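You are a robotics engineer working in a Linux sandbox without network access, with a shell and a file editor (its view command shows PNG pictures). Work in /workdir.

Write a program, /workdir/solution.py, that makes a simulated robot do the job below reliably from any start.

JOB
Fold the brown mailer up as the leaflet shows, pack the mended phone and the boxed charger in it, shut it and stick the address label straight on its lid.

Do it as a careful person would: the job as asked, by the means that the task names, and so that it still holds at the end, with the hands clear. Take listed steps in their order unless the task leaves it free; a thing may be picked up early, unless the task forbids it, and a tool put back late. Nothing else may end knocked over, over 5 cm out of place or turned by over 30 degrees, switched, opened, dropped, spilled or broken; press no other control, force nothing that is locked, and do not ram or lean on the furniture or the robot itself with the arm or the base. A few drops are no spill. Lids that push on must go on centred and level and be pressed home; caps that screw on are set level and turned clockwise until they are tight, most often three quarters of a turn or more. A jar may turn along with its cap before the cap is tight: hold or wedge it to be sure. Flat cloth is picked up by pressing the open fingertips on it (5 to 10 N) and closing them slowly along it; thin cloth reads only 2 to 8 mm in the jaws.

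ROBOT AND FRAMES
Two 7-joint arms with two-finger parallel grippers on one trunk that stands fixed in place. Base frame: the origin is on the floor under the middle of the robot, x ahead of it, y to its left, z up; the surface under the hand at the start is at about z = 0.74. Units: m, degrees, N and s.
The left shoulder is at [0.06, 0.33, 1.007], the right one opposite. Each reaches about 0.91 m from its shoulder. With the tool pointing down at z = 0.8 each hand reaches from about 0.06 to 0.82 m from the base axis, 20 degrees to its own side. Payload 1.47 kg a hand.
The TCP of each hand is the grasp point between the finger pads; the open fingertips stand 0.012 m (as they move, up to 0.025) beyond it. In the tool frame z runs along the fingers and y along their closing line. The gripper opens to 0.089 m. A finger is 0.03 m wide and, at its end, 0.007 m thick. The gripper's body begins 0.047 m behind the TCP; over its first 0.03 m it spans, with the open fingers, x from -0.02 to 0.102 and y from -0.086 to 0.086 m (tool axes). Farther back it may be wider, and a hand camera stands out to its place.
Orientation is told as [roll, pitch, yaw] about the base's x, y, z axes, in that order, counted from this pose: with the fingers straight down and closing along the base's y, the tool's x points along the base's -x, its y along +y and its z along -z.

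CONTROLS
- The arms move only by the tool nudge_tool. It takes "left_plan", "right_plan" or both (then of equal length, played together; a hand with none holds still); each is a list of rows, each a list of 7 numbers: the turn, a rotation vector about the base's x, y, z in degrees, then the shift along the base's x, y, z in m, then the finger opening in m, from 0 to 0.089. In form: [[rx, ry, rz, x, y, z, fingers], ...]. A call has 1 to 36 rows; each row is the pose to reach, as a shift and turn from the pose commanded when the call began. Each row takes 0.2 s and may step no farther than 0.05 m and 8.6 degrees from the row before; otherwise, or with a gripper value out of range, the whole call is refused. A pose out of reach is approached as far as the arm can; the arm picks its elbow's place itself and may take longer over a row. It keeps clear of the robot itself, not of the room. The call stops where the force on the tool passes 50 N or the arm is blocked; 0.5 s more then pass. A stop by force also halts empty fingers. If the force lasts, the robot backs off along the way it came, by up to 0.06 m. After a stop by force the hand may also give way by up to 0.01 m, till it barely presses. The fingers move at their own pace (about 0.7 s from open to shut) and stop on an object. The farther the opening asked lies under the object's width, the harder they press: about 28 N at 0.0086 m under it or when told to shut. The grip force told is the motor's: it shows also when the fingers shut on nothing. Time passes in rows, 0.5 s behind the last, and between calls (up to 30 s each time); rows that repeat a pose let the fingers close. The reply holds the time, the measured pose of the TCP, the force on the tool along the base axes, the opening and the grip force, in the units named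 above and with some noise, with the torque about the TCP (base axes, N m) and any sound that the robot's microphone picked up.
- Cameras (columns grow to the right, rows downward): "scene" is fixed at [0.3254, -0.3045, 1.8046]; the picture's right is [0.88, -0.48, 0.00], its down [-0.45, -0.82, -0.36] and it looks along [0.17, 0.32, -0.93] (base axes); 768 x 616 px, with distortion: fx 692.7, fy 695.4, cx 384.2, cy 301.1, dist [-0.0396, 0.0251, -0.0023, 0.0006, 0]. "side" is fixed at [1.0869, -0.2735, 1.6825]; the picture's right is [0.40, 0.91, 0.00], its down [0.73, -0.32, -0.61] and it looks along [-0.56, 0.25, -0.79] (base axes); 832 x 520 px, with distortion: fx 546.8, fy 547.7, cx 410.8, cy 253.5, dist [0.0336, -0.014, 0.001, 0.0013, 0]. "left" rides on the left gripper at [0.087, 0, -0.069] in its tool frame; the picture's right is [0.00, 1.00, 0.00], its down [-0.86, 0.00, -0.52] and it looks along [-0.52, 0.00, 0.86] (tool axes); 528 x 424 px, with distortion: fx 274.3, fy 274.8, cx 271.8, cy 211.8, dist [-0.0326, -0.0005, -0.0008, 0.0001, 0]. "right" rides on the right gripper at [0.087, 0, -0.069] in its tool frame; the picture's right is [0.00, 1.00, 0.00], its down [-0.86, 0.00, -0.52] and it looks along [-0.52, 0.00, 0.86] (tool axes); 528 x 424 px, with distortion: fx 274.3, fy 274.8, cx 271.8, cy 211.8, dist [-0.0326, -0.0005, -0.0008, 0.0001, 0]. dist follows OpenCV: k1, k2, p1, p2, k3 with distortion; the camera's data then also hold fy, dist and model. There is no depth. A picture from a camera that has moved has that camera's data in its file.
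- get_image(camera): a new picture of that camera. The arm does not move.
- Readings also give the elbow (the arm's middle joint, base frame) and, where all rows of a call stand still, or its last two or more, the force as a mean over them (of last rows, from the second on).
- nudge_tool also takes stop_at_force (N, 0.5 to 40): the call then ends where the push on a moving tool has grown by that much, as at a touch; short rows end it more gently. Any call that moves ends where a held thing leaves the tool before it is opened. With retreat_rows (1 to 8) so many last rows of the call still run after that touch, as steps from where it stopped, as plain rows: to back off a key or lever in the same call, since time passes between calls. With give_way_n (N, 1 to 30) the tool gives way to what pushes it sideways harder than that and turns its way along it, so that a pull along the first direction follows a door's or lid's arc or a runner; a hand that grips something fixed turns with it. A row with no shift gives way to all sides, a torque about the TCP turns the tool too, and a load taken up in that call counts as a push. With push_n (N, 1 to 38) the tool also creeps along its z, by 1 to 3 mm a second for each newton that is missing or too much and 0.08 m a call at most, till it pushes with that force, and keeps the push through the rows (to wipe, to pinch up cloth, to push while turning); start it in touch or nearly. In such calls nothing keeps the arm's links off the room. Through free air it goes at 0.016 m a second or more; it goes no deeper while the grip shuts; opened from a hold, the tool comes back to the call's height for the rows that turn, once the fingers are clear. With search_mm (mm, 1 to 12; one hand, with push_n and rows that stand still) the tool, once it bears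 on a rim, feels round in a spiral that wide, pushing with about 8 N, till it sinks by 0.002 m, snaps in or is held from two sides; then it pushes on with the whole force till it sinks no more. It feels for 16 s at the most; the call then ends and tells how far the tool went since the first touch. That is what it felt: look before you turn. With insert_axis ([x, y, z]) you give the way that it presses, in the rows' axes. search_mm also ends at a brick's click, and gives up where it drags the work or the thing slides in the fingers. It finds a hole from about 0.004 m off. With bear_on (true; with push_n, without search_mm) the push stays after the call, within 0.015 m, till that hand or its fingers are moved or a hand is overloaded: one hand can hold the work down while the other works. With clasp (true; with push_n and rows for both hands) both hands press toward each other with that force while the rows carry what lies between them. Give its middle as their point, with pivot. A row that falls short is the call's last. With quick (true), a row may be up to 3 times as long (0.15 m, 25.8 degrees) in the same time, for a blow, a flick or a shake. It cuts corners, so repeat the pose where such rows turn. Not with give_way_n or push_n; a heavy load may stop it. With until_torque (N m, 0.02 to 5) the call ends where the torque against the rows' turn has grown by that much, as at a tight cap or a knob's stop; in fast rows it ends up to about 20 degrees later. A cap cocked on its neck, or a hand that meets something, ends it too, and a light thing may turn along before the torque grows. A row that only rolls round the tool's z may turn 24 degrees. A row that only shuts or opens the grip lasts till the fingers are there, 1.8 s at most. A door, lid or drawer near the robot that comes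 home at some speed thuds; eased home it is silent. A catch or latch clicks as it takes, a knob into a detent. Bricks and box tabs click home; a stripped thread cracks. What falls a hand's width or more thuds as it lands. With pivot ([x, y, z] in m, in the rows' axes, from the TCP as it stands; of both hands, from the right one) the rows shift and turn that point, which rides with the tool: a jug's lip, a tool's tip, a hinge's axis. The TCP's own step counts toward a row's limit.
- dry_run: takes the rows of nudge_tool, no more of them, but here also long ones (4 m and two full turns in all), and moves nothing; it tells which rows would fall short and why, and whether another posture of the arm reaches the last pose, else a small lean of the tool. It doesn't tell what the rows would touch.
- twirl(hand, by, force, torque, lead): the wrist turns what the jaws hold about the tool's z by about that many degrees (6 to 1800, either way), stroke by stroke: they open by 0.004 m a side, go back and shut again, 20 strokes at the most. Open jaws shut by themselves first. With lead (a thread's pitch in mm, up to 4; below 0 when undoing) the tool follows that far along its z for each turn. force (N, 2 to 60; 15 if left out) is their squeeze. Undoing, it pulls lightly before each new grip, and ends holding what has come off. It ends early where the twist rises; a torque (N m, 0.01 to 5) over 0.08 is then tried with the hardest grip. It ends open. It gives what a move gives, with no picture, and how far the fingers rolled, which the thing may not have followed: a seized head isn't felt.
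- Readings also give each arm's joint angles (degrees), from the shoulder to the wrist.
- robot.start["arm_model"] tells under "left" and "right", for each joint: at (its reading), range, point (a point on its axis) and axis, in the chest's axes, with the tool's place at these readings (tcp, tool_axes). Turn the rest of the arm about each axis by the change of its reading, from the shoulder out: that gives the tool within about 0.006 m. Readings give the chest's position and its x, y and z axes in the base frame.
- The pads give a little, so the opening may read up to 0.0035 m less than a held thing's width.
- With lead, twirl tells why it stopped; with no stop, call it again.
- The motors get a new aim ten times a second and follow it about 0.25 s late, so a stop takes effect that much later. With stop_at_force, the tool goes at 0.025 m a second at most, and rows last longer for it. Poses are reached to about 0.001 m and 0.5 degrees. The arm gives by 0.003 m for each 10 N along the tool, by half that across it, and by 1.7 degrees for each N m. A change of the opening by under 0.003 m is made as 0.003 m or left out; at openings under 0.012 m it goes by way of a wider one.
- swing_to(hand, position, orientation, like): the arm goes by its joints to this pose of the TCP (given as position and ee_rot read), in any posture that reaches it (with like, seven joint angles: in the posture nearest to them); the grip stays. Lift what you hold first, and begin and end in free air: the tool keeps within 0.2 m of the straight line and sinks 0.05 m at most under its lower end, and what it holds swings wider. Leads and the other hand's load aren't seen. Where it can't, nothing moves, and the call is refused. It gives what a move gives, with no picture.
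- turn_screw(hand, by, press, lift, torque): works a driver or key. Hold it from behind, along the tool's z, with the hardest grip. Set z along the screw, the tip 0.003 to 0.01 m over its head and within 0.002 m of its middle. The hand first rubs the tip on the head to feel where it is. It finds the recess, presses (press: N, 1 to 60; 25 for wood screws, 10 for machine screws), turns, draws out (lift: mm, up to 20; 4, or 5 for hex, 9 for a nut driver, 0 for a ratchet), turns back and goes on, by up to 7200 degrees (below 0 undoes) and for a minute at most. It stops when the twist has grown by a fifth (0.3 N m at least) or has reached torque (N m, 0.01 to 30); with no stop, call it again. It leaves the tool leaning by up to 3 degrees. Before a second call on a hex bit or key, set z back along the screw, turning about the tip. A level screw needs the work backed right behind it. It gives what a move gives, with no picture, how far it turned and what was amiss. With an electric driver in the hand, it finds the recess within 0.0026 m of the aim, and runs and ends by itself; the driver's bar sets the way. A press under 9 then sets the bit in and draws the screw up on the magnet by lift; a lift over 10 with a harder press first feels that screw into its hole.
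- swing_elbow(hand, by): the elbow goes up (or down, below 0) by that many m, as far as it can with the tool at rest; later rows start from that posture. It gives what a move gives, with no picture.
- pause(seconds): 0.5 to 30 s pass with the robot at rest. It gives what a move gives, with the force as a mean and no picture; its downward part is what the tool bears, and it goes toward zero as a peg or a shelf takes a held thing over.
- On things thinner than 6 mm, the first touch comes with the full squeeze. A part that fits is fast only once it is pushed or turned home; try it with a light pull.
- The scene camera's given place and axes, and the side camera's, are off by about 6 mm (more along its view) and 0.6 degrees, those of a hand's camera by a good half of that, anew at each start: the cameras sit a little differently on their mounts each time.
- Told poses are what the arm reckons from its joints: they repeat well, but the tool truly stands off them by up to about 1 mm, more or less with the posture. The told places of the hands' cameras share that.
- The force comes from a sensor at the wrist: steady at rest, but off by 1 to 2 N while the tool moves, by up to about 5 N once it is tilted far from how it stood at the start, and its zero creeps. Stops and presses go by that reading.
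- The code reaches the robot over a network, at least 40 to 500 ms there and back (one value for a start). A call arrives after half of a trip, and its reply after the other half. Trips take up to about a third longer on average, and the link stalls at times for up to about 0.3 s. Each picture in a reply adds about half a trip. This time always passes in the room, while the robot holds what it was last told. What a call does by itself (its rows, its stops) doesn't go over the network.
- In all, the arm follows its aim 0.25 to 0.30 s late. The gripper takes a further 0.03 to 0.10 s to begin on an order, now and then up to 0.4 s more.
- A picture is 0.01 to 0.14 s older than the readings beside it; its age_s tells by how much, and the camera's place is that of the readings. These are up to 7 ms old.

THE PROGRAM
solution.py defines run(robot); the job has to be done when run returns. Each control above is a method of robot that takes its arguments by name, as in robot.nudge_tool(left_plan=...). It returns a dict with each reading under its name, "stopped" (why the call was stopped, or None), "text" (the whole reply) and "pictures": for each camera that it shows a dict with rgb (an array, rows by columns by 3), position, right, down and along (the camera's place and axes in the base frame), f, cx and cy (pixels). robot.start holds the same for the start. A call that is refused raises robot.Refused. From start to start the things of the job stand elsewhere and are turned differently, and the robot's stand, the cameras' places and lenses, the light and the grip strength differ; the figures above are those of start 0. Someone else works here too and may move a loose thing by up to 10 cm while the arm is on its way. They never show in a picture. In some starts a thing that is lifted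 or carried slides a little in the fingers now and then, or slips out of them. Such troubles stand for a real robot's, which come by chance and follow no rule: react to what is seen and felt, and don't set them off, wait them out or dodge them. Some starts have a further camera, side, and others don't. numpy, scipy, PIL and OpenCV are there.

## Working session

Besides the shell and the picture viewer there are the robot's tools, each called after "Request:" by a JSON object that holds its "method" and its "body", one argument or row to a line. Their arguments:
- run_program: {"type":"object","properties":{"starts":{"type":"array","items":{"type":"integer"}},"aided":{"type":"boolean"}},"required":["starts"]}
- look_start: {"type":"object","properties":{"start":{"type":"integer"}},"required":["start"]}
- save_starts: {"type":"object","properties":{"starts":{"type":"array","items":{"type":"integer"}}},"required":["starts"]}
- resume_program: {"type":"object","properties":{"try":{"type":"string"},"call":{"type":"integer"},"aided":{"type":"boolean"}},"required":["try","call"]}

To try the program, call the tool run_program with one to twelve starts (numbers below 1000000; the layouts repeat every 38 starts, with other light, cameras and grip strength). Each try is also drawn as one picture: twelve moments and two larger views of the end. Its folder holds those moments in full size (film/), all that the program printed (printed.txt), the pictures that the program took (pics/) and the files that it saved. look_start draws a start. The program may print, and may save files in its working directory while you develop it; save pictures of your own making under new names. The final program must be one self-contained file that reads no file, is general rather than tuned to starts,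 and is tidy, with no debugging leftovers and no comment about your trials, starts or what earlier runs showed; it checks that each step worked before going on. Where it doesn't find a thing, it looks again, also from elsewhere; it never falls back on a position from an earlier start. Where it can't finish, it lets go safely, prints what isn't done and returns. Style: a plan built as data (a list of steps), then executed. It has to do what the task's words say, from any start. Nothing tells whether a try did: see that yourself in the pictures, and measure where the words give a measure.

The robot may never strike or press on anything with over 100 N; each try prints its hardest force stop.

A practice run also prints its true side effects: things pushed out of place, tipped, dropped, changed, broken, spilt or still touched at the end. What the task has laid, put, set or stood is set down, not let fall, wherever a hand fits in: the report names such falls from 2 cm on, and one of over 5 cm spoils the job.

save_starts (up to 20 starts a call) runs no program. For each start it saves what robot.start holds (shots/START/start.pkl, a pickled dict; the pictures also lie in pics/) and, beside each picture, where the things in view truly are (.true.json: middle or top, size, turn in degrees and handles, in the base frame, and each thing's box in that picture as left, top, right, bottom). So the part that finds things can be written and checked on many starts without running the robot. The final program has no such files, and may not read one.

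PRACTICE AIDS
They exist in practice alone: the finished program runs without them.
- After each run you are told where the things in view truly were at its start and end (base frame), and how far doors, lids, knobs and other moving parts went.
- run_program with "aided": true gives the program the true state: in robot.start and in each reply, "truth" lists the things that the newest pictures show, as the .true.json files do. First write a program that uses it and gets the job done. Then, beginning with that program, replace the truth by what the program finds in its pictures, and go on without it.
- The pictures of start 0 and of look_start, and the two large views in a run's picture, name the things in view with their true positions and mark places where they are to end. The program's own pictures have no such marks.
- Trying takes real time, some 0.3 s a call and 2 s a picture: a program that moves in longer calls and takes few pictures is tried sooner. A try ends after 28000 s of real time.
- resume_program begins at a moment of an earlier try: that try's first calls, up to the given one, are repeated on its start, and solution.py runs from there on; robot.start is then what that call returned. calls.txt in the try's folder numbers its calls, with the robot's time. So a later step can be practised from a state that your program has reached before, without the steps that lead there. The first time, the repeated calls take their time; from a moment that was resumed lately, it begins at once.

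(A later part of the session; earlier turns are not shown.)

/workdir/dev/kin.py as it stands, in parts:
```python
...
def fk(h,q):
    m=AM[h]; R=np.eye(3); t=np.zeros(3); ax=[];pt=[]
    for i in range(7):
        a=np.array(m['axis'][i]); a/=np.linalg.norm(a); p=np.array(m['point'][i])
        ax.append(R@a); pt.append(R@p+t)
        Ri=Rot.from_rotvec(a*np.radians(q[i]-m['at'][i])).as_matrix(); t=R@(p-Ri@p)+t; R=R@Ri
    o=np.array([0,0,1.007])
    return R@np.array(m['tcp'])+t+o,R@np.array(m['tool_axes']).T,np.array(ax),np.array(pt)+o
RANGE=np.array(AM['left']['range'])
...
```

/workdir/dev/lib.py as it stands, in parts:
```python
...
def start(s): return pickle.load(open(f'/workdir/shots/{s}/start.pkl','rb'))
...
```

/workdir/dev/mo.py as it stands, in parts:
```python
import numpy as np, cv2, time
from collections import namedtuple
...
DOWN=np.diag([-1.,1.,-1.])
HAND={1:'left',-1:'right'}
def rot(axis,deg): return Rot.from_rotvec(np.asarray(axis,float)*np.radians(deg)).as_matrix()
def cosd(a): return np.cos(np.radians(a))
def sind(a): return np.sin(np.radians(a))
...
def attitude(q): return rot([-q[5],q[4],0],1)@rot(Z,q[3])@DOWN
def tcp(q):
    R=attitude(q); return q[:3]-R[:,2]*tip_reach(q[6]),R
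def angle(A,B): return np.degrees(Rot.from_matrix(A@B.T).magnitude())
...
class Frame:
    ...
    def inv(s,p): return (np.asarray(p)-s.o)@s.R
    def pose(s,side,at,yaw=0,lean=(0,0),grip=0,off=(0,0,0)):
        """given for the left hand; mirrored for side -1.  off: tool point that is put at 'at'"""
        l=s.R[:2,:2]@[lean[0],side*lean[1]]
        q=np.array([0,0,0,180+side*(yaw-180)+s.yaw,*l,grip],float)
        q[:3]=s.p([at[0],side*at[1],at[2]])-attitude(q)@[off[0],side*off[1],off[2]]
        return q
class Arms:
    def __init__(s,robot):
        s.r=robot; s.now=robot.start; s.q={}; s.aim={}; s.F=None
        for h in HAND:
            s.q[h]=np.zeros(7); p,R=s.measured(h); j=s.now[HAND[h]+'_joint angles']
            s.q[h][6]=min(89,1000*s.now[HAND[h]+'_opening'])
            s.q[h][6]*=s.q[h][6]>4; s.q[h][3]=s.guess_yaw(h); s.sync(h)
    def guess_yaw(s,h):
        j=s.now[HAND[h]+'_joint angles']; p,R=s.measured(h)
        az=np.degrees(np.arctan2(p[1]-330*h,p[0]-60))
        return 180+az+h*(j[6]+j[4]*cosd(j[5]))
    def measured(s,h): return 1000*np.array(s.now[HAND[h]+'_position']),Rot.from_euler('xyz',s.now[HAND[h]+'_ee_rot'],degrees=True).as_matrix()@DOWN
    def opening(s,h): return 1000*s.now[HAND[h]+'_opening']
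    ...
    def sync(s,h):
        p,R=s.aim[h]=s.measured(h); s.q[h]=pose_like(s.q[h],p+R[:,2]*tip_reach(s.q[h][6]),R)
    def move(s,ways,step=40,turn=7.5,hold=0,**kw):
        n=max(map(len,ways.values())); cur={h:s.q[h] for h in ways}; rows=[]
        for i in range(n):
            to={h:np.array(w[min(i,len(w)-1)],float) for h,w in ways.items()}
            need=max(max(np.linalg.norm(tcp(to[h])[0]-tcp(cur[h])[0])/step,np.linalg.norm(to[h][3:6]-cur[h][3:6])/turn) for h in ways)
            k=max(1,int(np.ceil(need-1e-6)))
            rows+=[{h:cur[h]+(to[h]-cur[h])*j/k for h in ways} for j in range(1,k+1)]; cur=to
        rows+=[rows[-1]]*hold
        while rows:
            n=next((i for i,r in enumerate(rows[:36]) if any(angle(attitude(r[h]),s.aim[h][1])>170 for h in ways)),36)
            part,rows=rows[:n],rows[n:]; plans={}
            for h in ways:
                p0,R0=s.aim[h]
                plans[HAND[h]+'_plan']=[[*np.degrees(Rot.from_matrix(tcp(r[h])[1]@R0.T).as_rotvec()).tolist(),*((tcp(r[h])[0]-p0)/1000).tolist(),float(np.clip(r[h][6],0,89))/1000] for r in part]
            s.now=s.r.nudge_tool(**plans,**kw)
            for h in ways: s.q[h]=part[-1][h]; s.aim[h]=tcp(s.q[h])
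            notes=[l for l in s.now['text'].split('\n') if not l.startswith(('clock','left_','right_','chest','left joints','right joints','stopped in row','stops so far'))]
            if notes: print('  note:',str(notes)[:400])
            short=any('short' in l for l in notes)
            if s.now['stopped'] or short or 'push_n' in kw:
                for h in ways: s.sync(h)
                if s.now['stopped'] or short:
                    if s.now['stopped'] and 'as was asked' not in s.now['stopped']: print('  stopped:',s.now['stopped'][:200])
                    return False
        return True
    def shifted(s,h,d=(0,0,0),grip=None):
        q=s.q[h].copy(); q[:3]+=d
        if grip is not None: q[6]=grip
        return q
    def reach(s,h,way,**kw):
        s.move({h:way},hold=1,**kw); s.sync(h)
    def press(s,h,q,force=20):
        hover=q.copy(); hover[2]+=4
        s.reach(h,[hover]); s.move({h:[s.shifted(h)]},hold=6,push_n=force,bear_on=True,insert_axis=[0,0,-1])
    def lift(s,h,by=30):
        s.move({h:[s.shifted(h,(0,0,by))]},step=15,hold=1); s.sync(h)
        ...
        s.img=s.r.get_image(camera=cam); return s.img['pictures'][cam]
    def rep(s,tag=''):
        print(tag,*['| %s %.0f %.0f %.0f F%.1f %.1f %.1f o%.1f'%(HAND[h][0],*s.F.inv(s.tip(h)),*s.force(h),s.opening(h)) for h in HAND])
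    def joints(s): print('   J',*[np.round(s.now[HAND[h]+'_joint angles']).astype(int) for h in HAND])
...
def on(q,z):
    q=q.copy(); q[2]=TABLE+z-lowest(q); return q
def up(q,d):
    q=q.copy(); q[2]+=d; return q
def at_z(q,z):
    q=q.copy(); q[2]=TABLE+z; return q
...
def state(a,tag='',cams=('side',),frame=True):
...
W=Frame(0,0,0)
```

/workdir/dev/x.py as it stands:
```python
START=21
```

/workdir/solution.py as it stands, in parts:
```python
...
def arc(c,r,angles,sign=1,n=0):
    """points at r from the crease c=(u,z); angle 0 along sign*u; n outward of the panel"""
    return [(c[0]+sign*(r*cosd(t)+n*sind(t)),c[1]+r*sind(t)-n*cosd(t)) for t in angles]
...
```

View /workdir/dev/m.png

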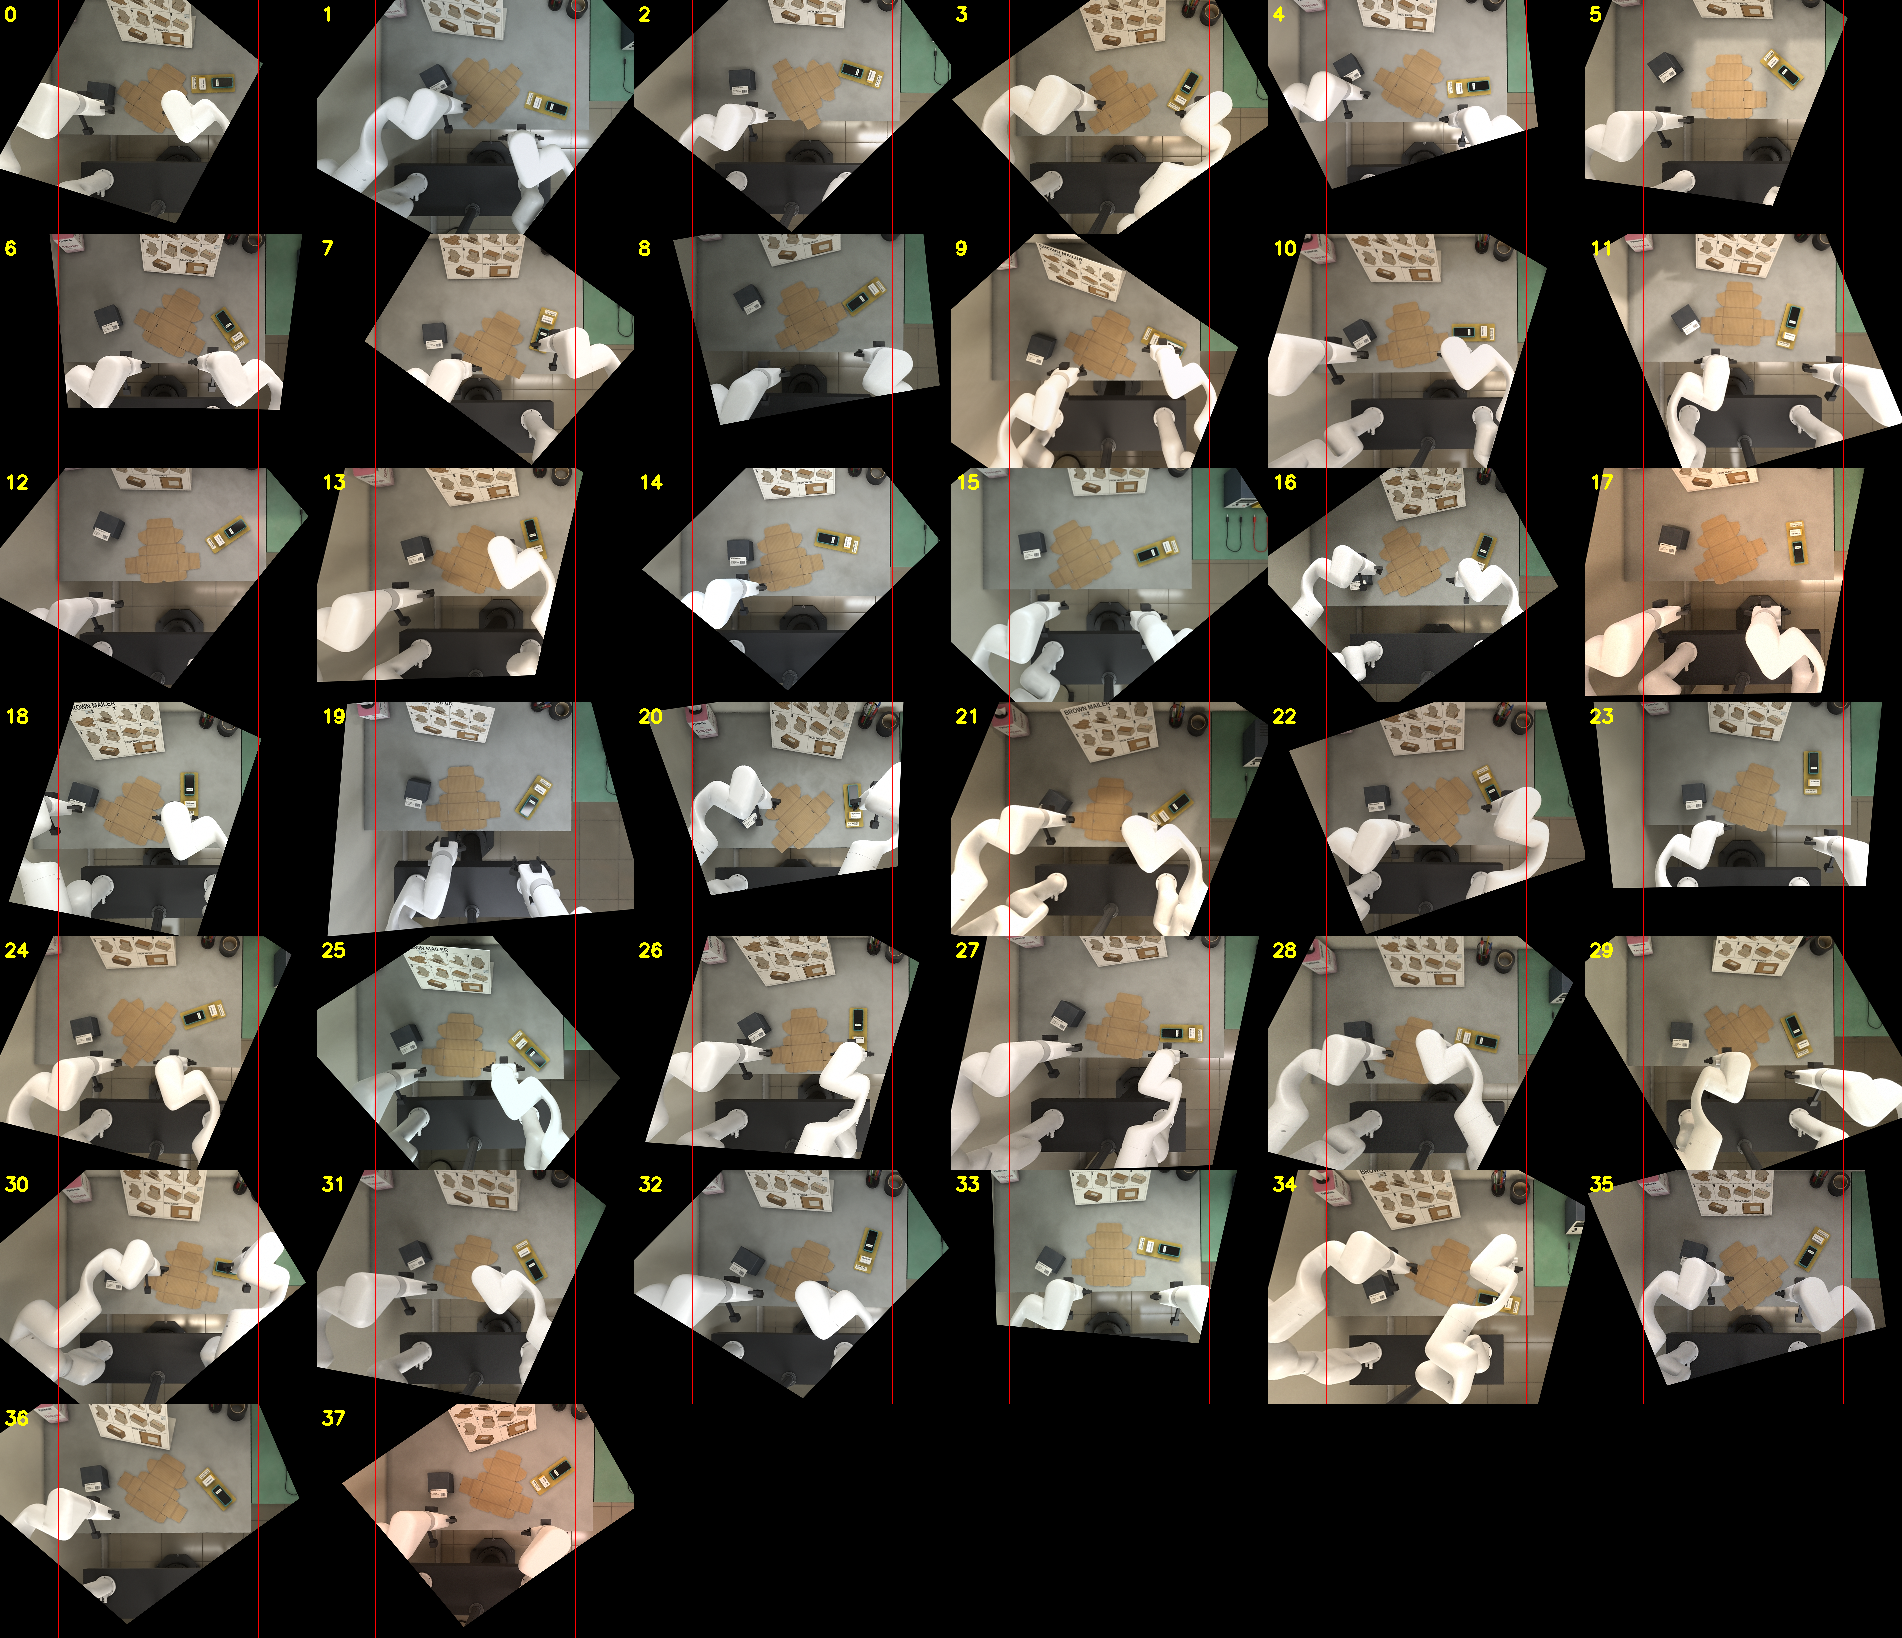

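```bash
cd /workdir
cat > dev/t1.py <<'EOF'
import sys; sys.path.insert(0,'dev')
from kin import *
exec(open('dev/mo.py').read())
def ik6(p,R,q):
    q=np.array(q,float); free=[0,1,3,4,5,6]
    for _ in range(80):
        pp,RR,ax,pt=fk('left',q); e=np.r_[p-pp,0.2*Rot.from_matrix(R@RR.T).as_rotvec()]
        if np.abs(e).max()<3e-4: return q,pt[3]
        J=np.vstack([np.cross(ax,pp-pt).T,0.2*ax.T])[:,free]
        d=J.T@np.linalg.solve(J@J.T+1e-4*np.eye(6),e); d*=min(1,0.4/np.abs(d).max())
        q[free]+=np.degrees(d); q[[4,6]]=(q[[4,6]]+180)%360-180; q[[1,3,5]]=np.clip(q[[1,3,5]],RANGE[[1,3,5],0],RANGE[[1,3,5],1])
    return None,None
for name,at,yaw,lean,e in (('scoop',(-125,55,-20),180,(-45,0),80),('scoop hi',(-125,55,130),180,(-45,0),80),('flap',(-64,145,-20),180,(-45,0),28),('lean',(-28,-20,3),-85,(-55,0),80),('ear f',(-80,116,30),100,(12,53),80),('ear b',(45,60,30),100,(0,55),80),('ear hi',(0,170,150),100,(10,55),80),('roll0',(0,200,55),180,(0,60),28),('roll1',(0,90,60),180,(0,45),28),('rollhi',(0,220,150),180,(0,60),28)):
  for edge in (280,480):
    q=Frame(edge+e,0,0).pose(1,at,yaw,lean); p,R=tcp(q); out=[]
    for j3 in (0,30):
        seen=[]
        for j5,j6 in ((0,50),(90,50),(-90,50),(0,-40),(60,-40)):
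            s,el=ik6(p/1000,R,[20,10,j3,130,j5,j6,0])
            if s is not None and not any(np.abs(s-t).max()<5 for t in seen): seen.append(s); out.append('%s e%.2f'%(' '.join('%d'%x for x in s),el[1]))
    print(name,edge,' | '.join(out))
EOF
python3 dev/t1.py
```

```text
scoop 280 82 11 0 156 -86 44 163 e0.22 | 104 38 0 145 100 -44 5 e0.11 | 51 13 30 156 -88 50 163 e0.22 | 70 44 30 146 89 -65 8 e0.10
scoop 480 46 21 0 140 -114 34 156 e0.22 | 64 39 0 140 64 -45 0 e0.13 | 16 24 30 141 -116 44 150 e0.26 | 33 45 30 137 63 -62 -13 e0.17
scoop hi 280 85 -24 0 162 -58 56 126 e0.40 | 101 9 0 144 122 -55 -32 e0.23 | 55 -28 30 163 -45 45 117 e0.40 | 72 10 30 144 118 -59 -28 e0.23
scoop hi 480 44 -6 0 147 -83 30 117 e0.32 | 66 13 0 136 99 -41 -44 e0.22 | 14 -7 30 147 -81 26 117 e0.30 | 37 15 30 136 95 -47 -43 e0.24
flap 280 75 2 0 171 -98 43 171 e0.27 | 110 36 0 167 85 -41 33 e0.13 | 44 3 30 171 -98 45 171 e0.27 | 68 44 30 165 79 -67 28 e0.10
flap 480 34 16 0 148 -134 33 164 e0.26 | 50 36 0 155 42 -53 11 e0.16 | 2 18 30 150 -132 39 156 e0.30 | 18 43 30 152 47 -67 -7 e0.23
lean 280 88 46 0 127 92 -55 88 e0.08 | 74 21 0 140 -92 52 -106 e0.18 | 57 53 30 127 79 -77 86 e0.09 | 44 24 30 140 -97 63 -107 e0.20
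lean 480 60 51 0 113 71 -48 77 e0.10 | 47 32 0 120 -112 40 -115 e0.18 | 34 57 30 110 62 -67 64 e0.15 | 19 36 30 122 -117 54 -121 e0.23
ear f 280 8 3 0 160 75 56 -138 e0.32 | -9 36 0 146 -110 -53 19 e0.36 | -21 4 30 160 74 54 -138 e0.33 | -39 42 30 142 -129 -37 37 e0.46
ear f 480 3 28 0 122 63 63 -124 e0.32 | -3 56 0 92 -122 -67 55 e0.34 | -24 31 30 123 51 52 -117 e0.39 | -23 61 30 88 -148 -56 73 e0.42
ear b 280 15 15 0 143 90 52 -144 e0.29 | 0 41 0 130 -94 -55 19 e0.33 | -13 18 30 143 86 43 -144 e0.34 | -28 47 30 128 -112 -36 28 e0.43
ear b 480 9 40 0 102 73 57 -125 e0.29 | 2 71 0 57 -117 -67 67 e0.32 | -15 44 30 104 54 43 -118 e0.37 | -10 76 30 53 -149 -58 80 e0.36
ear hi 280 -7 -8 0 148 55 74 -120 e0.33 | -13 23 0 129 -126 -69 46 e0.37 | -38 -9 30 147 57 77 -122 e0.31 | -40 27 30 127 -135 -61 56 e0.42
ear hi 480 -5 25 0 105 54 78 -111 e0.35 | -6 58 0 62 -127 -85 75 e0.36 | -30 27 30 107 43 70 -105 e0.40 | -20 62 30 59 -151 -77 87 e0.40
roll0 280 -16 1 0 161 64 66 -72 e0.35 | -30 36 0 144 -119 -59 88 e0.44 | -47 1 30 161 64 65 -71 e0.35 | -60 43 30 141 -137 -44 106 e0.52
roll0 480 -10 26 0 123 66 68 -58 e0.36 | -15 54 0 95 -118 -71 119 e0.40 | -37 29 30 125 55 58 -52 e0.42 | -37 60 30 92 -143 -58 136 e0.48
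roll1 280 24 -10 0 164 84 40 -50 e0.33 | 0 18 0 154 -98 -45 100 e0.33 | -5 -12 30 164 87 46 -51 e0.30 | -31 21 30 153 -104 -35 103 e0.39
roll1 480 12 18 0 126 68 48 -42 e0.30 | 1 43 0 100 -119 -54 136 e0.32 | -15 21 30 128 59 39 -37 e0.35 | -20 47 30 97 -145 -43 154 e0.39
rollhi 280 -24 -19 0 161 53 80 -55 e0.31 | -31 18 0 145 -127 -69 104 e0.40 | -55 -21 30 160 58 88 -60 e0.26 | -59 21 30 143 -134 -62 112 e0.45
rollhi 480 -13 14 0 123 60 76 -48 e0.36 | -17 43 0 96 -122 -77 129 e0.40 | -41 16 30 124 54 70 -44 e0.39 | -38 47 30 93 -140 -66 142 e0.46
```

```bash
cd /workdir; python3 - <<'EOF'
s=open('dev/mo.py').read()
s=s.replace("import numpy as np, cv2, time","import numpy as np, cv2, time, re")
a=s.index("    def move(s,ways"); b=s.index("    def shifted(")
s=s[:a]+'''    def move(s,ways,step=40,turn=7.5,hold=0,carry=False,**kw):
        n=max(map(len,ways.values())); cur={h:s.q[h] for h in ways}; rows=[]
        for i in range(n):
            to={h:np.array(w[min(i,len(w)-1)],float) for h,w in ways.items()}
            need=max(max(np.linalg.norm(tcp(to[h])[0]-tcp(cur[h])[0])/step,np.linalg.norm(to[h][3:6]-cur[h][3:6])/turn) for h in ways)
            k=max(1,int(np.ceil(need-1e-6)))
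            rows+=[{h:cur[h]+(to[h]-cur[h])*j/k for h in ways} for j in range(1,k+1)]; cur=to
        rows+=[rows[-1]]*hold
        while rows:
            n=next((i for i,r in enumerate(rows[:36]) if any(angle(attitude(r[h]),s.aim[h][1])>170 for h in ways)),36)
            part,rows=rows[:n],rows[n:]; plans={}
            for h in ways:
                p0,R0=s.aim[h]
                plans[HAND[h]+'_plan']=[[*np.degrees(Rot.from_matrix(tcp(r[h])[1]@R0.T).as_rotvec()).tolist(),*((tcp(r[h])[0]-p0)/1000).tolist(),float(np.clip(r[h][6],0,89))/1000] for r in part]
            s.now=s.r.nudge_tool(**plans,**kw); why=s.now['stopped'] or ''
            for h in ways: s.q[h]=part[-1][h]; s.aim[h]=tcp(s.q[h])
            notes=[l for l in s.now['text'].split('\\n') if not l.startswith(('clock','left_','right_','chest','left joints','right joints','stopped in row','stops so far','hardest'))]
            if notes: print('  note:',str(notes)[:300])
            if s.now['left_elbow'][1]>.42: print('  ELBOW',s.now['left_elbow'])
            short=any('short' in l for l in notes)
            if why or short or 'push_n' in kw:
                for h in ways: s.sync(h)
            if 'left the tool' in why and not carry:
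                rest=part[int(re.search(r'row (\\d+)',why).group(1))-1:]+rows
                return s.move({h:[r[h] for r in rest] for h in ways},step,turn,**kw)
            if why or short:
                if why and 'as was asked' not in why: print('  stopped:',why[:200])
                if 'blocked' in why or 'limit' in why: raise RuntimeError(why)
                return False
        return True
    def chain(s,h,joints):
        m=s.r.start['arm_model'][HAND[h]]; R=np.eye(3); t=np.array(s.r.start['chest position'],float); axes=[]; points=[]
        for axis,point,at,j in zip(np.array(m['axis']),np.array(m['point']),m['at'],joints):
            axes.append(R@axis); points.append(R@point+t)
            M=rot(axis/np.linalg.norm(axis),j-at); t=t+R@(point-M@point); R=R@M
        return R@m['tcp']+t,R@np.array(m['tool_axes']).T,np.array(axes),np.array(points)
    def posture(s,h,q):
        p,R=tcp(q); free=[0,1,3,4,5,6]; found=[]
        for j5 in (0,90,-90):
            j=np.array([20,10,0,130,j5,50,0.])
            for _ in range(60):
                at,M,axes,points=s.chain(h,j); e=np.r_[p/1000-at,.2*Rot.from_matrix(R@M.T).as_rotvec()]
                if np.abs(e).max()<1e-3: break
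                J=np.vstack([np.cross(axes,at-points).T,.2*axes.T])[:,free]
                d=J.T@np.linalg.solve(J@J.T+1e-4*np.eye(6),e)
                j[free]+=np.degrees(d)*min(1,.4/np.abs(d).max())
                j[[4,6]]=(j[[4,6]]+180)%360-180; j[[3,5]]=np.clip(j[[3,5]],(20,2),178)
            found.append((round(np.abs(e).max(),2),abs(j[4]),j.tolist()))
        return min(found)[2]
    def swing(s,h,q):
        q=np.append(q[:6],s.q[h][6]); p,R=tcp(q); j0=np.array(s.now[HAND[h]+'_joint angles']); t0=s.now['clock']
        like=s.posture(h,q)
        s.now=s.r.swing_to(hand=HAND[h],position=(p/1000).tolist(),orientation=Rot.from_matrix(R@DOWN).as_euler('xyz',degrees=True).tolist(),like=like)
        s.q[h]=q; s.aim[h]=p,R
        j1=np.array(s.now[HAND[h]+'_joint angles']); P=[];E=[]
        for t in np.linspace(0,1,12):
            at,M,_,pt=s.chain(h,j0+(j1-j0)*t); P.append(s.F.inv(1000*at+HULL@M.T)); E.append(pt[3,1]*h)
        P=np.concatenate(P); low=P[P[:,2]<225]
        print('  swing',HAND[h][0],'%.1fs'%(s.now['clock']-t0),np.round(j1).astype(int),'off%.0f'%np.abs(j1-like).max(),'err%.1f'%np.linalg.norm(s.measured(h)[0]-p),'zmin%.0f'%P[:,2].min(),'lidzone',int(((low[:,0]>40)&(np.abs(low[:,1])<140)).sum()),'elb%.2f'%max(E),s.now['stopped'] or '')
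'''+s[b:]
s=s.replace("class Arms:","HULL=np.array([(0,0,24),(0,60,-38),(0,-60,-38),(110,0,-70),(110,0,-104),(-62,0,-84),(38,52,-51),(-38,52,-51),(38,-52,-51),(-38,-52,-51)],float)\nclass Arms:")
s=s.replace("s.F=None","s.F=Frame(0,0,0)")
a=s.index("    def guess_yaw"); b=s.index("    def measured")
s=s[:a]+s[b:]
s=s.replace("s.q[h][3]=s.guess_yaw(h); ","s.q[h][3]=180; ").replace("; p,R=s.measured(h); j=s.now[HAND[h]+'_joint angles']\n            s.q[h][6]=min","\n            s.q[h][6]=min")
s=s.replace("    def rep(s,tag=''):","""    def adopt(s,h,yaw):
        s.q[h][3]=180+h*(yaw-180); s.sync(h)
    def rep(s,tag=''):""")
open('dev/mo.py','w').write(s)
EOF
python3 -c "
import pickle;d=pickle.load(open('/workdir/shots/5/start.pkl','rb'));print([k for k in d])"
cat > dev/s1.py <<'EOF'
def park(a):
    for h in HAND: a.swing(h,W.pose(h,(430,210,230),180))
def drag(a,goal,v=125):
    for i in range(4):
        F=state(a,'drag')
        if abs(F.o[0]-goal.o[0])<3 and abs(F.yaw-goal.yaw)<1: break
        P=lambda F,h:F.pose(h,(20,v,3),180,grip=0)
        a.move({h:[up(P(F,h),100*(i==0)+20),up(P(F,h),4)] for h in HAND},hold=1)
        a.move({h:[a.shifted(h)] for h in HAND},hold=4,push_n=6)
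        n=int(max(np.hypot(*(F.o-goal.o)[:2]),abs(F.yaw-goal.yaw)*2.2)/6)+1
        def Q(t,h):
            q=P(Frame(*(F.o+(goal.o-F.o)*t)[:2],F.yaw+(goal.yaw-F.yaw)*t),h); q[2]=a.q[h][2]; return q
        a.move({h:[Q(t,h) for t in np.linspace(0,1.1,n+1)[1:]] for h in HAND},hold=1,push_n=6)
        a.move({h:[a.shifted(h,(0,0,25))] for h in HAND},hold=1)
        for h in HAND: a.sync(h)
def arc(c,r,angles,sign=1,n=0):
    """points at r from the crease c=(u,z); angle 0 along sign*u; n outward of the panel"""
    return [(c[0]+sign*(r*cosd(t)+n*sind(t)),c[1]+r*sind(t)-n*cosd(t)) for t in angles]
def scoop(F,h,u,v,z,yaw=180): return F.pose(h,(u,v,z),yaw,(-45,0),off=(15,0,0))
def raise_base(a):
    F=a.F
    hold=on(F.pose(-1,(92,50,3),180,(10,0),50),3)
    S=lambda u,z:scoop(a.F,1,u,55,z)
    a.move({h:[at_z(a.q[h],110)] for h in HAND}); a.swing(1,S(-70,110))
    a.move({-1:[up(hold,100),up(hold,20)],1:[S(-110,60),S(-125,30)]})
    a.press(-1,hold,20); a.rep('hold'); state(a,'held')
    a.reach(1,[S(-125,-17)]); a.move({1:[S(-99,-17)]},hold=1)
    a.move({1:[S(*p) for p in arc((51.5,1.5),148,np.arange(0,96,5),-1,1.5)]},step=15,hold=1); a.rep('raised'); a.joints()
    a.move({1:[S(*p) for p in arc((51.5,1.5),148,np.arange(90,29,-6),-1,1.5)]+[S(-125,70)]},step=20); state(a,'up',frame=False)
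def lay_base(a):
    a.lift(-1,30)
    P=lambda u,z:a.F.pose(-1,(u,50,z),180)
    a.move({-1:[P(92,150)]+[P(*p) for p in arc((51.5,1.5),85,np.arange(60,4,-5),-1,-8)],1:[a.q[1],scoop(a.F,1,-125,55,30)]},step=20,hold=1); a.lift(-1,40); state(a,'laid')
def bend_back(a):
    F=a.F
    hold=on(F.pose(1,(-30,-20,3),-85,(-55,0)),3)
    a.move({-1:[at_z(a.q[-1],150),F.pose(-1,(40,170,190),180)],1:[at_z(a.q[1],110),scoop(F,1,-70,55,130)]})
    a.swing(-1,F.pose(-1,(170,104,200),270)); a.swing(1,F.pose(1,(-50,20,130),-85,(-55,0)))
    a.move({1:[up(hold,40)]}); a.press(1,hold,22); a.rep('hold'); F=state(a,'held'); a.joints()
    def P(b,r=134,v=104): return F.pose(-1,(65.5+151*cosd(b),104,151*sind(b)-np.interp(b,(50,90),(32,17))) if b<90 else (59.5+r*cosd(b),v,r*sind(b)+2),270)
    a.reach(-1,[F.pose(-1,(200,104,150),270),F.pose(-1,(200,104,55),270)])
    a.move({-1:[P(b) for b in np.arange(37,138,4)]},step=15,hold=1); a.rep('130'); state(a,'bent',frame=False)
    a.move({-1:[P(b) for b in np.arange(130,59,-10)]+[F.pose(-1,(160,104,200),270),F.pose(-1,(130,200,230),270)]},step=25,hold=1); state(a,'free',frame=False)
def base_hold(a,h):
    F=a.F
    a.swing(h,F.pose(h,(0,210,200),10)); F=state(a,'hold?')
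    hold=on(F.pose(h,(16,50,3),10,(0,0),44),3)
    a.move({h:[F.pose(h,(0,50,120),10,grip=44),up(hold,20)]}); a.press(h,hold,20); a.rep('hold'); state(a,'held')
def base_free(a,h):
    F=a.F; a.lift(h,25); a.move({h:[F.pose(h,(0,50,110),10,grip=44),F.pose(h,(0,200,180),10)]})
def fold_front(a):
    F=a.F
    S=lambda u,z:scoop(a.F,1,u,55,z)
    a.lift(1,25); a.move({1:[F.pose(1,(-70,20,130),-85,(-55,0))]}); a.swing(1,S(-90,130)); a.move({1:[S(-125,40)]})
    base_hold(a,-1)
    a.reach(1,[S(-125,-17)]); a.move({1:[S(-97,-17),S(-97,10)]},step=12)
    A=lambda angles:[S(*p) for p in arc((-51.5,1.5),50,angles,-1,2)]
    a.move({1:A(np.arange(25,146,6))},step=12,hold=1); a.rep('130'); state(a,'bent',frame=False)
    a.move({1:A([125,110,95,80,65])+[S(-110,70),S(-90,110),scoop(F,1,-50,170,140)]}); state(a,'free')
def fold_ears(a,h,lean=72):
    F=a.F
    def E(k,e,v,r=30): return F.pose(h,(k*(45+r*cosd(lean)-e*sind(lean)),v,1.5+r*sind(lean)+max(e,0)*cosd(lean)),100,(0,55) if k>0 else (12,54),off=(15,0,0))
    a.swing(h,up(E(1,30,175),110)); a.reach(h,[up(E(1,-25,165),40),E(1,-25,165),E(1,-25,116)])
    for k,last in ((1,15),(-1,15)):
        path=[(0,116),(18,114),(30,104),(36,90),(34,76),(27,64),(last,57)]
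        a.move({h:[E(k,*p) for p in path]},step=10,hold=2); a.rep('ear'); state(a,'ear',frame=False); a.joints()
        a.move({h:[E(k,*p) for p in ((27,64),(34,76),(36,90),(36,112))]},step=15,hold=1); state(a,'free',frame=False)
        a.move({h:[E(k,36,150)]+([E(-1,-22,150),E(-1,-22,116)] if k>0 else [up(E(-1,50,175),110)])},step=20)
def to_edge(a,goal):
    for h in HAND: a.swing(h,a.F.pose(h,(10,200,170),180))
    drag(a,goal,185)
    a.move({h:[a.F.pose(h,(10,200,170),180)] for h in HAND})
def run(robot):
    a=Arms(robot); edge={21:280,5:430,17:480}[START]
    park(a); drag(a,Frame(edge+80,0,0))
    raise_base(a); lay_base(a); bend_back(a); fold_front(a)
    fold_ears(a,1); base_free(a,-1); base_hold(a,1); fold_ears(a,-1); base_free(a,1); to_edge(a,Frame(edge+28,0,0))
EOF
echo "START=21" > dev/x.py; cat dev/mo.py dev/s1.py dev/x.py > solution.py
```

```text
['stopped', 'text', 'clock', 'left_position', 'left_ee_rot', 'left_ft_force', 'left_ft_torque', 'left_opening', 'left_finger_force', 'left_joint angles', 'left_elbow', 'right_position', 'right_ee_rot', 'right_ft_force', 'right_ft_torque', 'right_opening', 'right_finger_force', 'right_joint angles', 'right_elbow', 'chest position', 'chest axes', 'pictures', 'arm_model']
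```

Request:
{"method": "run_program", "body": {
  "starts": [21],
  "aided": true
}}

```text
start 21: the program crashed; ended at 117 s after 61 calls; force stops 0; side effects: post box is still touched; picture: runs/043_start21/film.png
truly, at the start (base frame, m): brown mailer middle [0.427, 0.02, 0.741], turned -94.0 degrees; mended phone middle [0.54, -0.405, 0.754], turned -141.0 degrees; brown mailer inside top [0.431, 0.019, 0.743], turned -94.0 degrees; boxed charger middle [0.467, -0.314, 0.756], turned -141.0 degrees; address label middle [0.484, 0.349, 0.815], turned -126.0 degrees; brown mailer left outer wall middle [0.437, 0.143, 0.741], turned to -0.0 degrees (shut 90.0, open 0.0); brown mailer left wall top middle [0.439, 0.177, 0.741], turned to -0.0 degrees (shut 90.0, open 0.0); brown mailer left inner wall middle [0.442, 0.21, 0.741], turned to -0.0 degrees (shut 90.0, open 0.0); brown mailer left front ear middle [0.355, 0.138, 0.741], turned to -0.0 degrees (shut 90.0, open 0.0); brown mailer left back ear middle [0.516, 0.126, 0.741], turned to 0.0 degrees (shut 90.0, open 0.0); label feeder middle [0.533, 0.314, 0.777], turned -126.0 degrees; brown mailer front wall middle [0.346, 0.026, 0.741], turned to 0.0 degrees (shut 90.0, open 0.0); brown mailer back wall middle [0.509, 0.013, 0.741], turned to -0.0 degrees (shut 90.0, open 0.0); brown mailer left lid wing middle [0.597, 0.112, 0.741], turned to 0.0 degrees (shut 90.0, open 0.0); brown mailer lid middle [0.59, 0.008, 0.741], turned to -0.0 degrees (shut 90.0, open 0.0); brown mailer right inner wall middle [0.413, -0.171, 0.741], turned to -0.0 degrees (shut 90.0, open 0.0)
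truly, at the end (base frame, m): brown mailer middle [0.37, 0.006, 0.741], turned -93.0 degrees; mended phone middle [0.54, -0.405, 0.754], turned -141.0 degrees; brown mailer inside top [0.374, 0.005, 0.743], turned -93.0 degrees; boxed charger middle [0.467, -0.314, 0.756], turned -141.0 degrees; address label middle [0.484, 0.349, 0.815], turned -126.0 degrees; brown mailer back wall middle [0.435, 0.002, 0.769], turned to 63.2 degrees (shut 90.0, open 0.0); brown mailer right outer wall middle [0.363, -0.118, 0.742], turned to 0.1 degrees (shut 90.0, open 0.0); brown mailer right back ear middle [0.428, -0.11, 0.767], turned to 0.0 degrees (shut 90.0, open 0.0); brown mailer front wall middle [0.308, 0.009, 0.77], turned to 69.6 degrees (shut 90.0, open 0.0); brown mailer right front ear middle [0.302, -0.103, 0.769], turned to -1.3 degrees (shut 90.0, open 0.0); brown mailer right wall top middle [0.361, -0.152, 0.742], turned to 0.4 degrees (shut 90.0, open 0.0); brown mailer lid middle [0.471, 0.0, 0.841], turned to 1.1 degrees (shut 90.0, open 0.0); brown mailer right lid wing middle [0.464, -0.104, 0.841], turned to 1.4 degrees (shut 90.0, open 0.0); brown mailer left front ear middle [0.314, 0.121, 0.769], turned to -1.3 degrees (shut 90.0, open 0.0); brown mailer right inner wall middle [0.359, -0.185, 0.742], turned to -0.0 degrees (shut 90.0, open 0.0); brown mailer left wall top middle [0.379, 0.163, 0.742], turned to 0.3 degrees (shut 90.0, open 0.0)
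truly, parts that move: brown mailer left outer wall turns from 90 (shut) to 0 (open) degrees: -0 at the start, -0 to 0.1 on the way, 0 at the end; brown mailer left wall top turns from 90 (shut) to 0 (open) degrees: -0 at the start, -0 to 0.3 on the way, 0.3 at the end; brown mailer left inner wall turns from 90 (shut) to 0 (open) degrees: -0 at the start, -0 to -0 on the way, -0 at the end; brown mailer left front ear turns from 90 (shut) to 0 (open) degrees: -0 at the start, -2.2 to 0.1 on the way, -1.3 at the end; brown mailer left back ear turns from 90 (shut) to 0 (open) degrees: 0 at the start, -0.1 to 0 on the way, -0.1 at the end; brown mailer front wall turns from 90 (shut) to 0 (open) degrees: 0 at the start, -0.1 to 135.7 on the way, 69.6 at the end; brown mailer back wall turns from 90 (shut) to 0 (open) degrees: -0 at the start, -0 to 133.4 on the way, 63.2 at the end; brown mailer left lid wing turns from 90 (shut) to 0 (open) degrees: 0 at the start, 0 to 0 on the way, 0 at the end
| l 52 56 138 F-2.9 2.5 0.8 o0.0 | r 95 -48 5 F-2.0 -0.1 18.2 o52.0
   J [ 58 -11 -10 150 -81  34 116] [ 24  27  10 115   1  46  33]
## up [0.378, 0.004, 0.773] -92.0 38 B=37
## laid [0.365, 0.004, 0.742] -92.0 0 B=35
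  swing r 2.6s [ 26  10  -1 105   0  65 117] off1 err0.7 zmin190 lidzone 7 elb0.34 
  swing l 5.7s [  72  -12    3  156  -80   52 -129] off3 err0.3 zmin100 lidzone 0 elb0.39 
hold | l -30 -20 9 F-2.4 7.7 21.3 o0.0 | r 170 -104 201 F0.0 0.2 -0.1 o0.0
## held [0.365, 0.004, 0.741] -92.0 0 B=35
   J [  70   20    3  143  -96   52 -107] [ 26  10  -1 105   0  65 117]
130 | l -30 -20 9 F-2.0 7.0 20.8 o0.0 | r -39 -105 94 F0.4 0.6 1.0 o0.0
## bent [0.365, 0.003, 0.741] -92.0 0 B=133 lid=6 rw=3
## free [0.365, 0.003, 0.741] -92.0 0 B=64
  swing l 5.8s [ 72 -24   4 164 -64  47 124] off5 err0.3 zmin100 lidzone 0 elb0.40 
  swing r 5.7s [  24  -29   -2  144    0   64 -146] off2 err0.5 zmin200 lidzone 0 elb0.37 
## hold? [0.365, 0.004, 0.741] -92.0 0 B=64
hold | l -136 54 29 F1.0 0.6 0.3 o0.0 | r 16 -49 3 F-5.8 -3.7 18.9 o46.0
## held [0.366, 0.004, 0.741] -92.0 0 B=64
130 | l -23 54 27 F-4.4 3.0 10.5 o0.0 | r 18 -48 3 F-1.9 -2.1 19.8 o45.6
## bent [0.37, 0.006, 0.741] -93.0 0 F=136 B=63 lfe=-2 rfe=-2
  note: ['left hand out of reach, approached as far as the arm can: row 13 (row 13: joint 4 at its end (1 is at the shoulder); short by 0.007 m and 0.0 degrees)', 'the left forearm leant on something, up to 77 N']
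  ELBOW [0.0648, 0.576, 1.174]
  stopped: stopped in row 13 (left hand): the arm was blocked; the commanded pose is now the measured one
Traceback (most recent call last):
  File "solution.py", line 230, in run
    raise_base(a); lay_base(a); bend_back(a); fold_front(a)
                                              ~~~~~~~~~~^^^
  File "solution.py", line 213, in fold_front
    a.move({1:A([125,110,95,80,65])+[S(-110,70),S(-90,110),scoop(F,1,-50,170,140)]}); state(a,'free')
    ~~~~~~^^^^^^^^^^^^^^^^^^^^^^^^^^^^^^^^^^^^^^^^^^^^^^^^^^^^^^^^^^^^^^^^^^^^^^^^^^
  File "solution.py", line 76, in move
    if 'blocked' in why or 'limit' in why: raise RuntimeError(why)
                                           ^^^^^^^^^^^^^^^^^^^^^^^
RuntimeError: stopped in row 13 (left hand): the arm was blocked; the commanded pose is now the measured one
```

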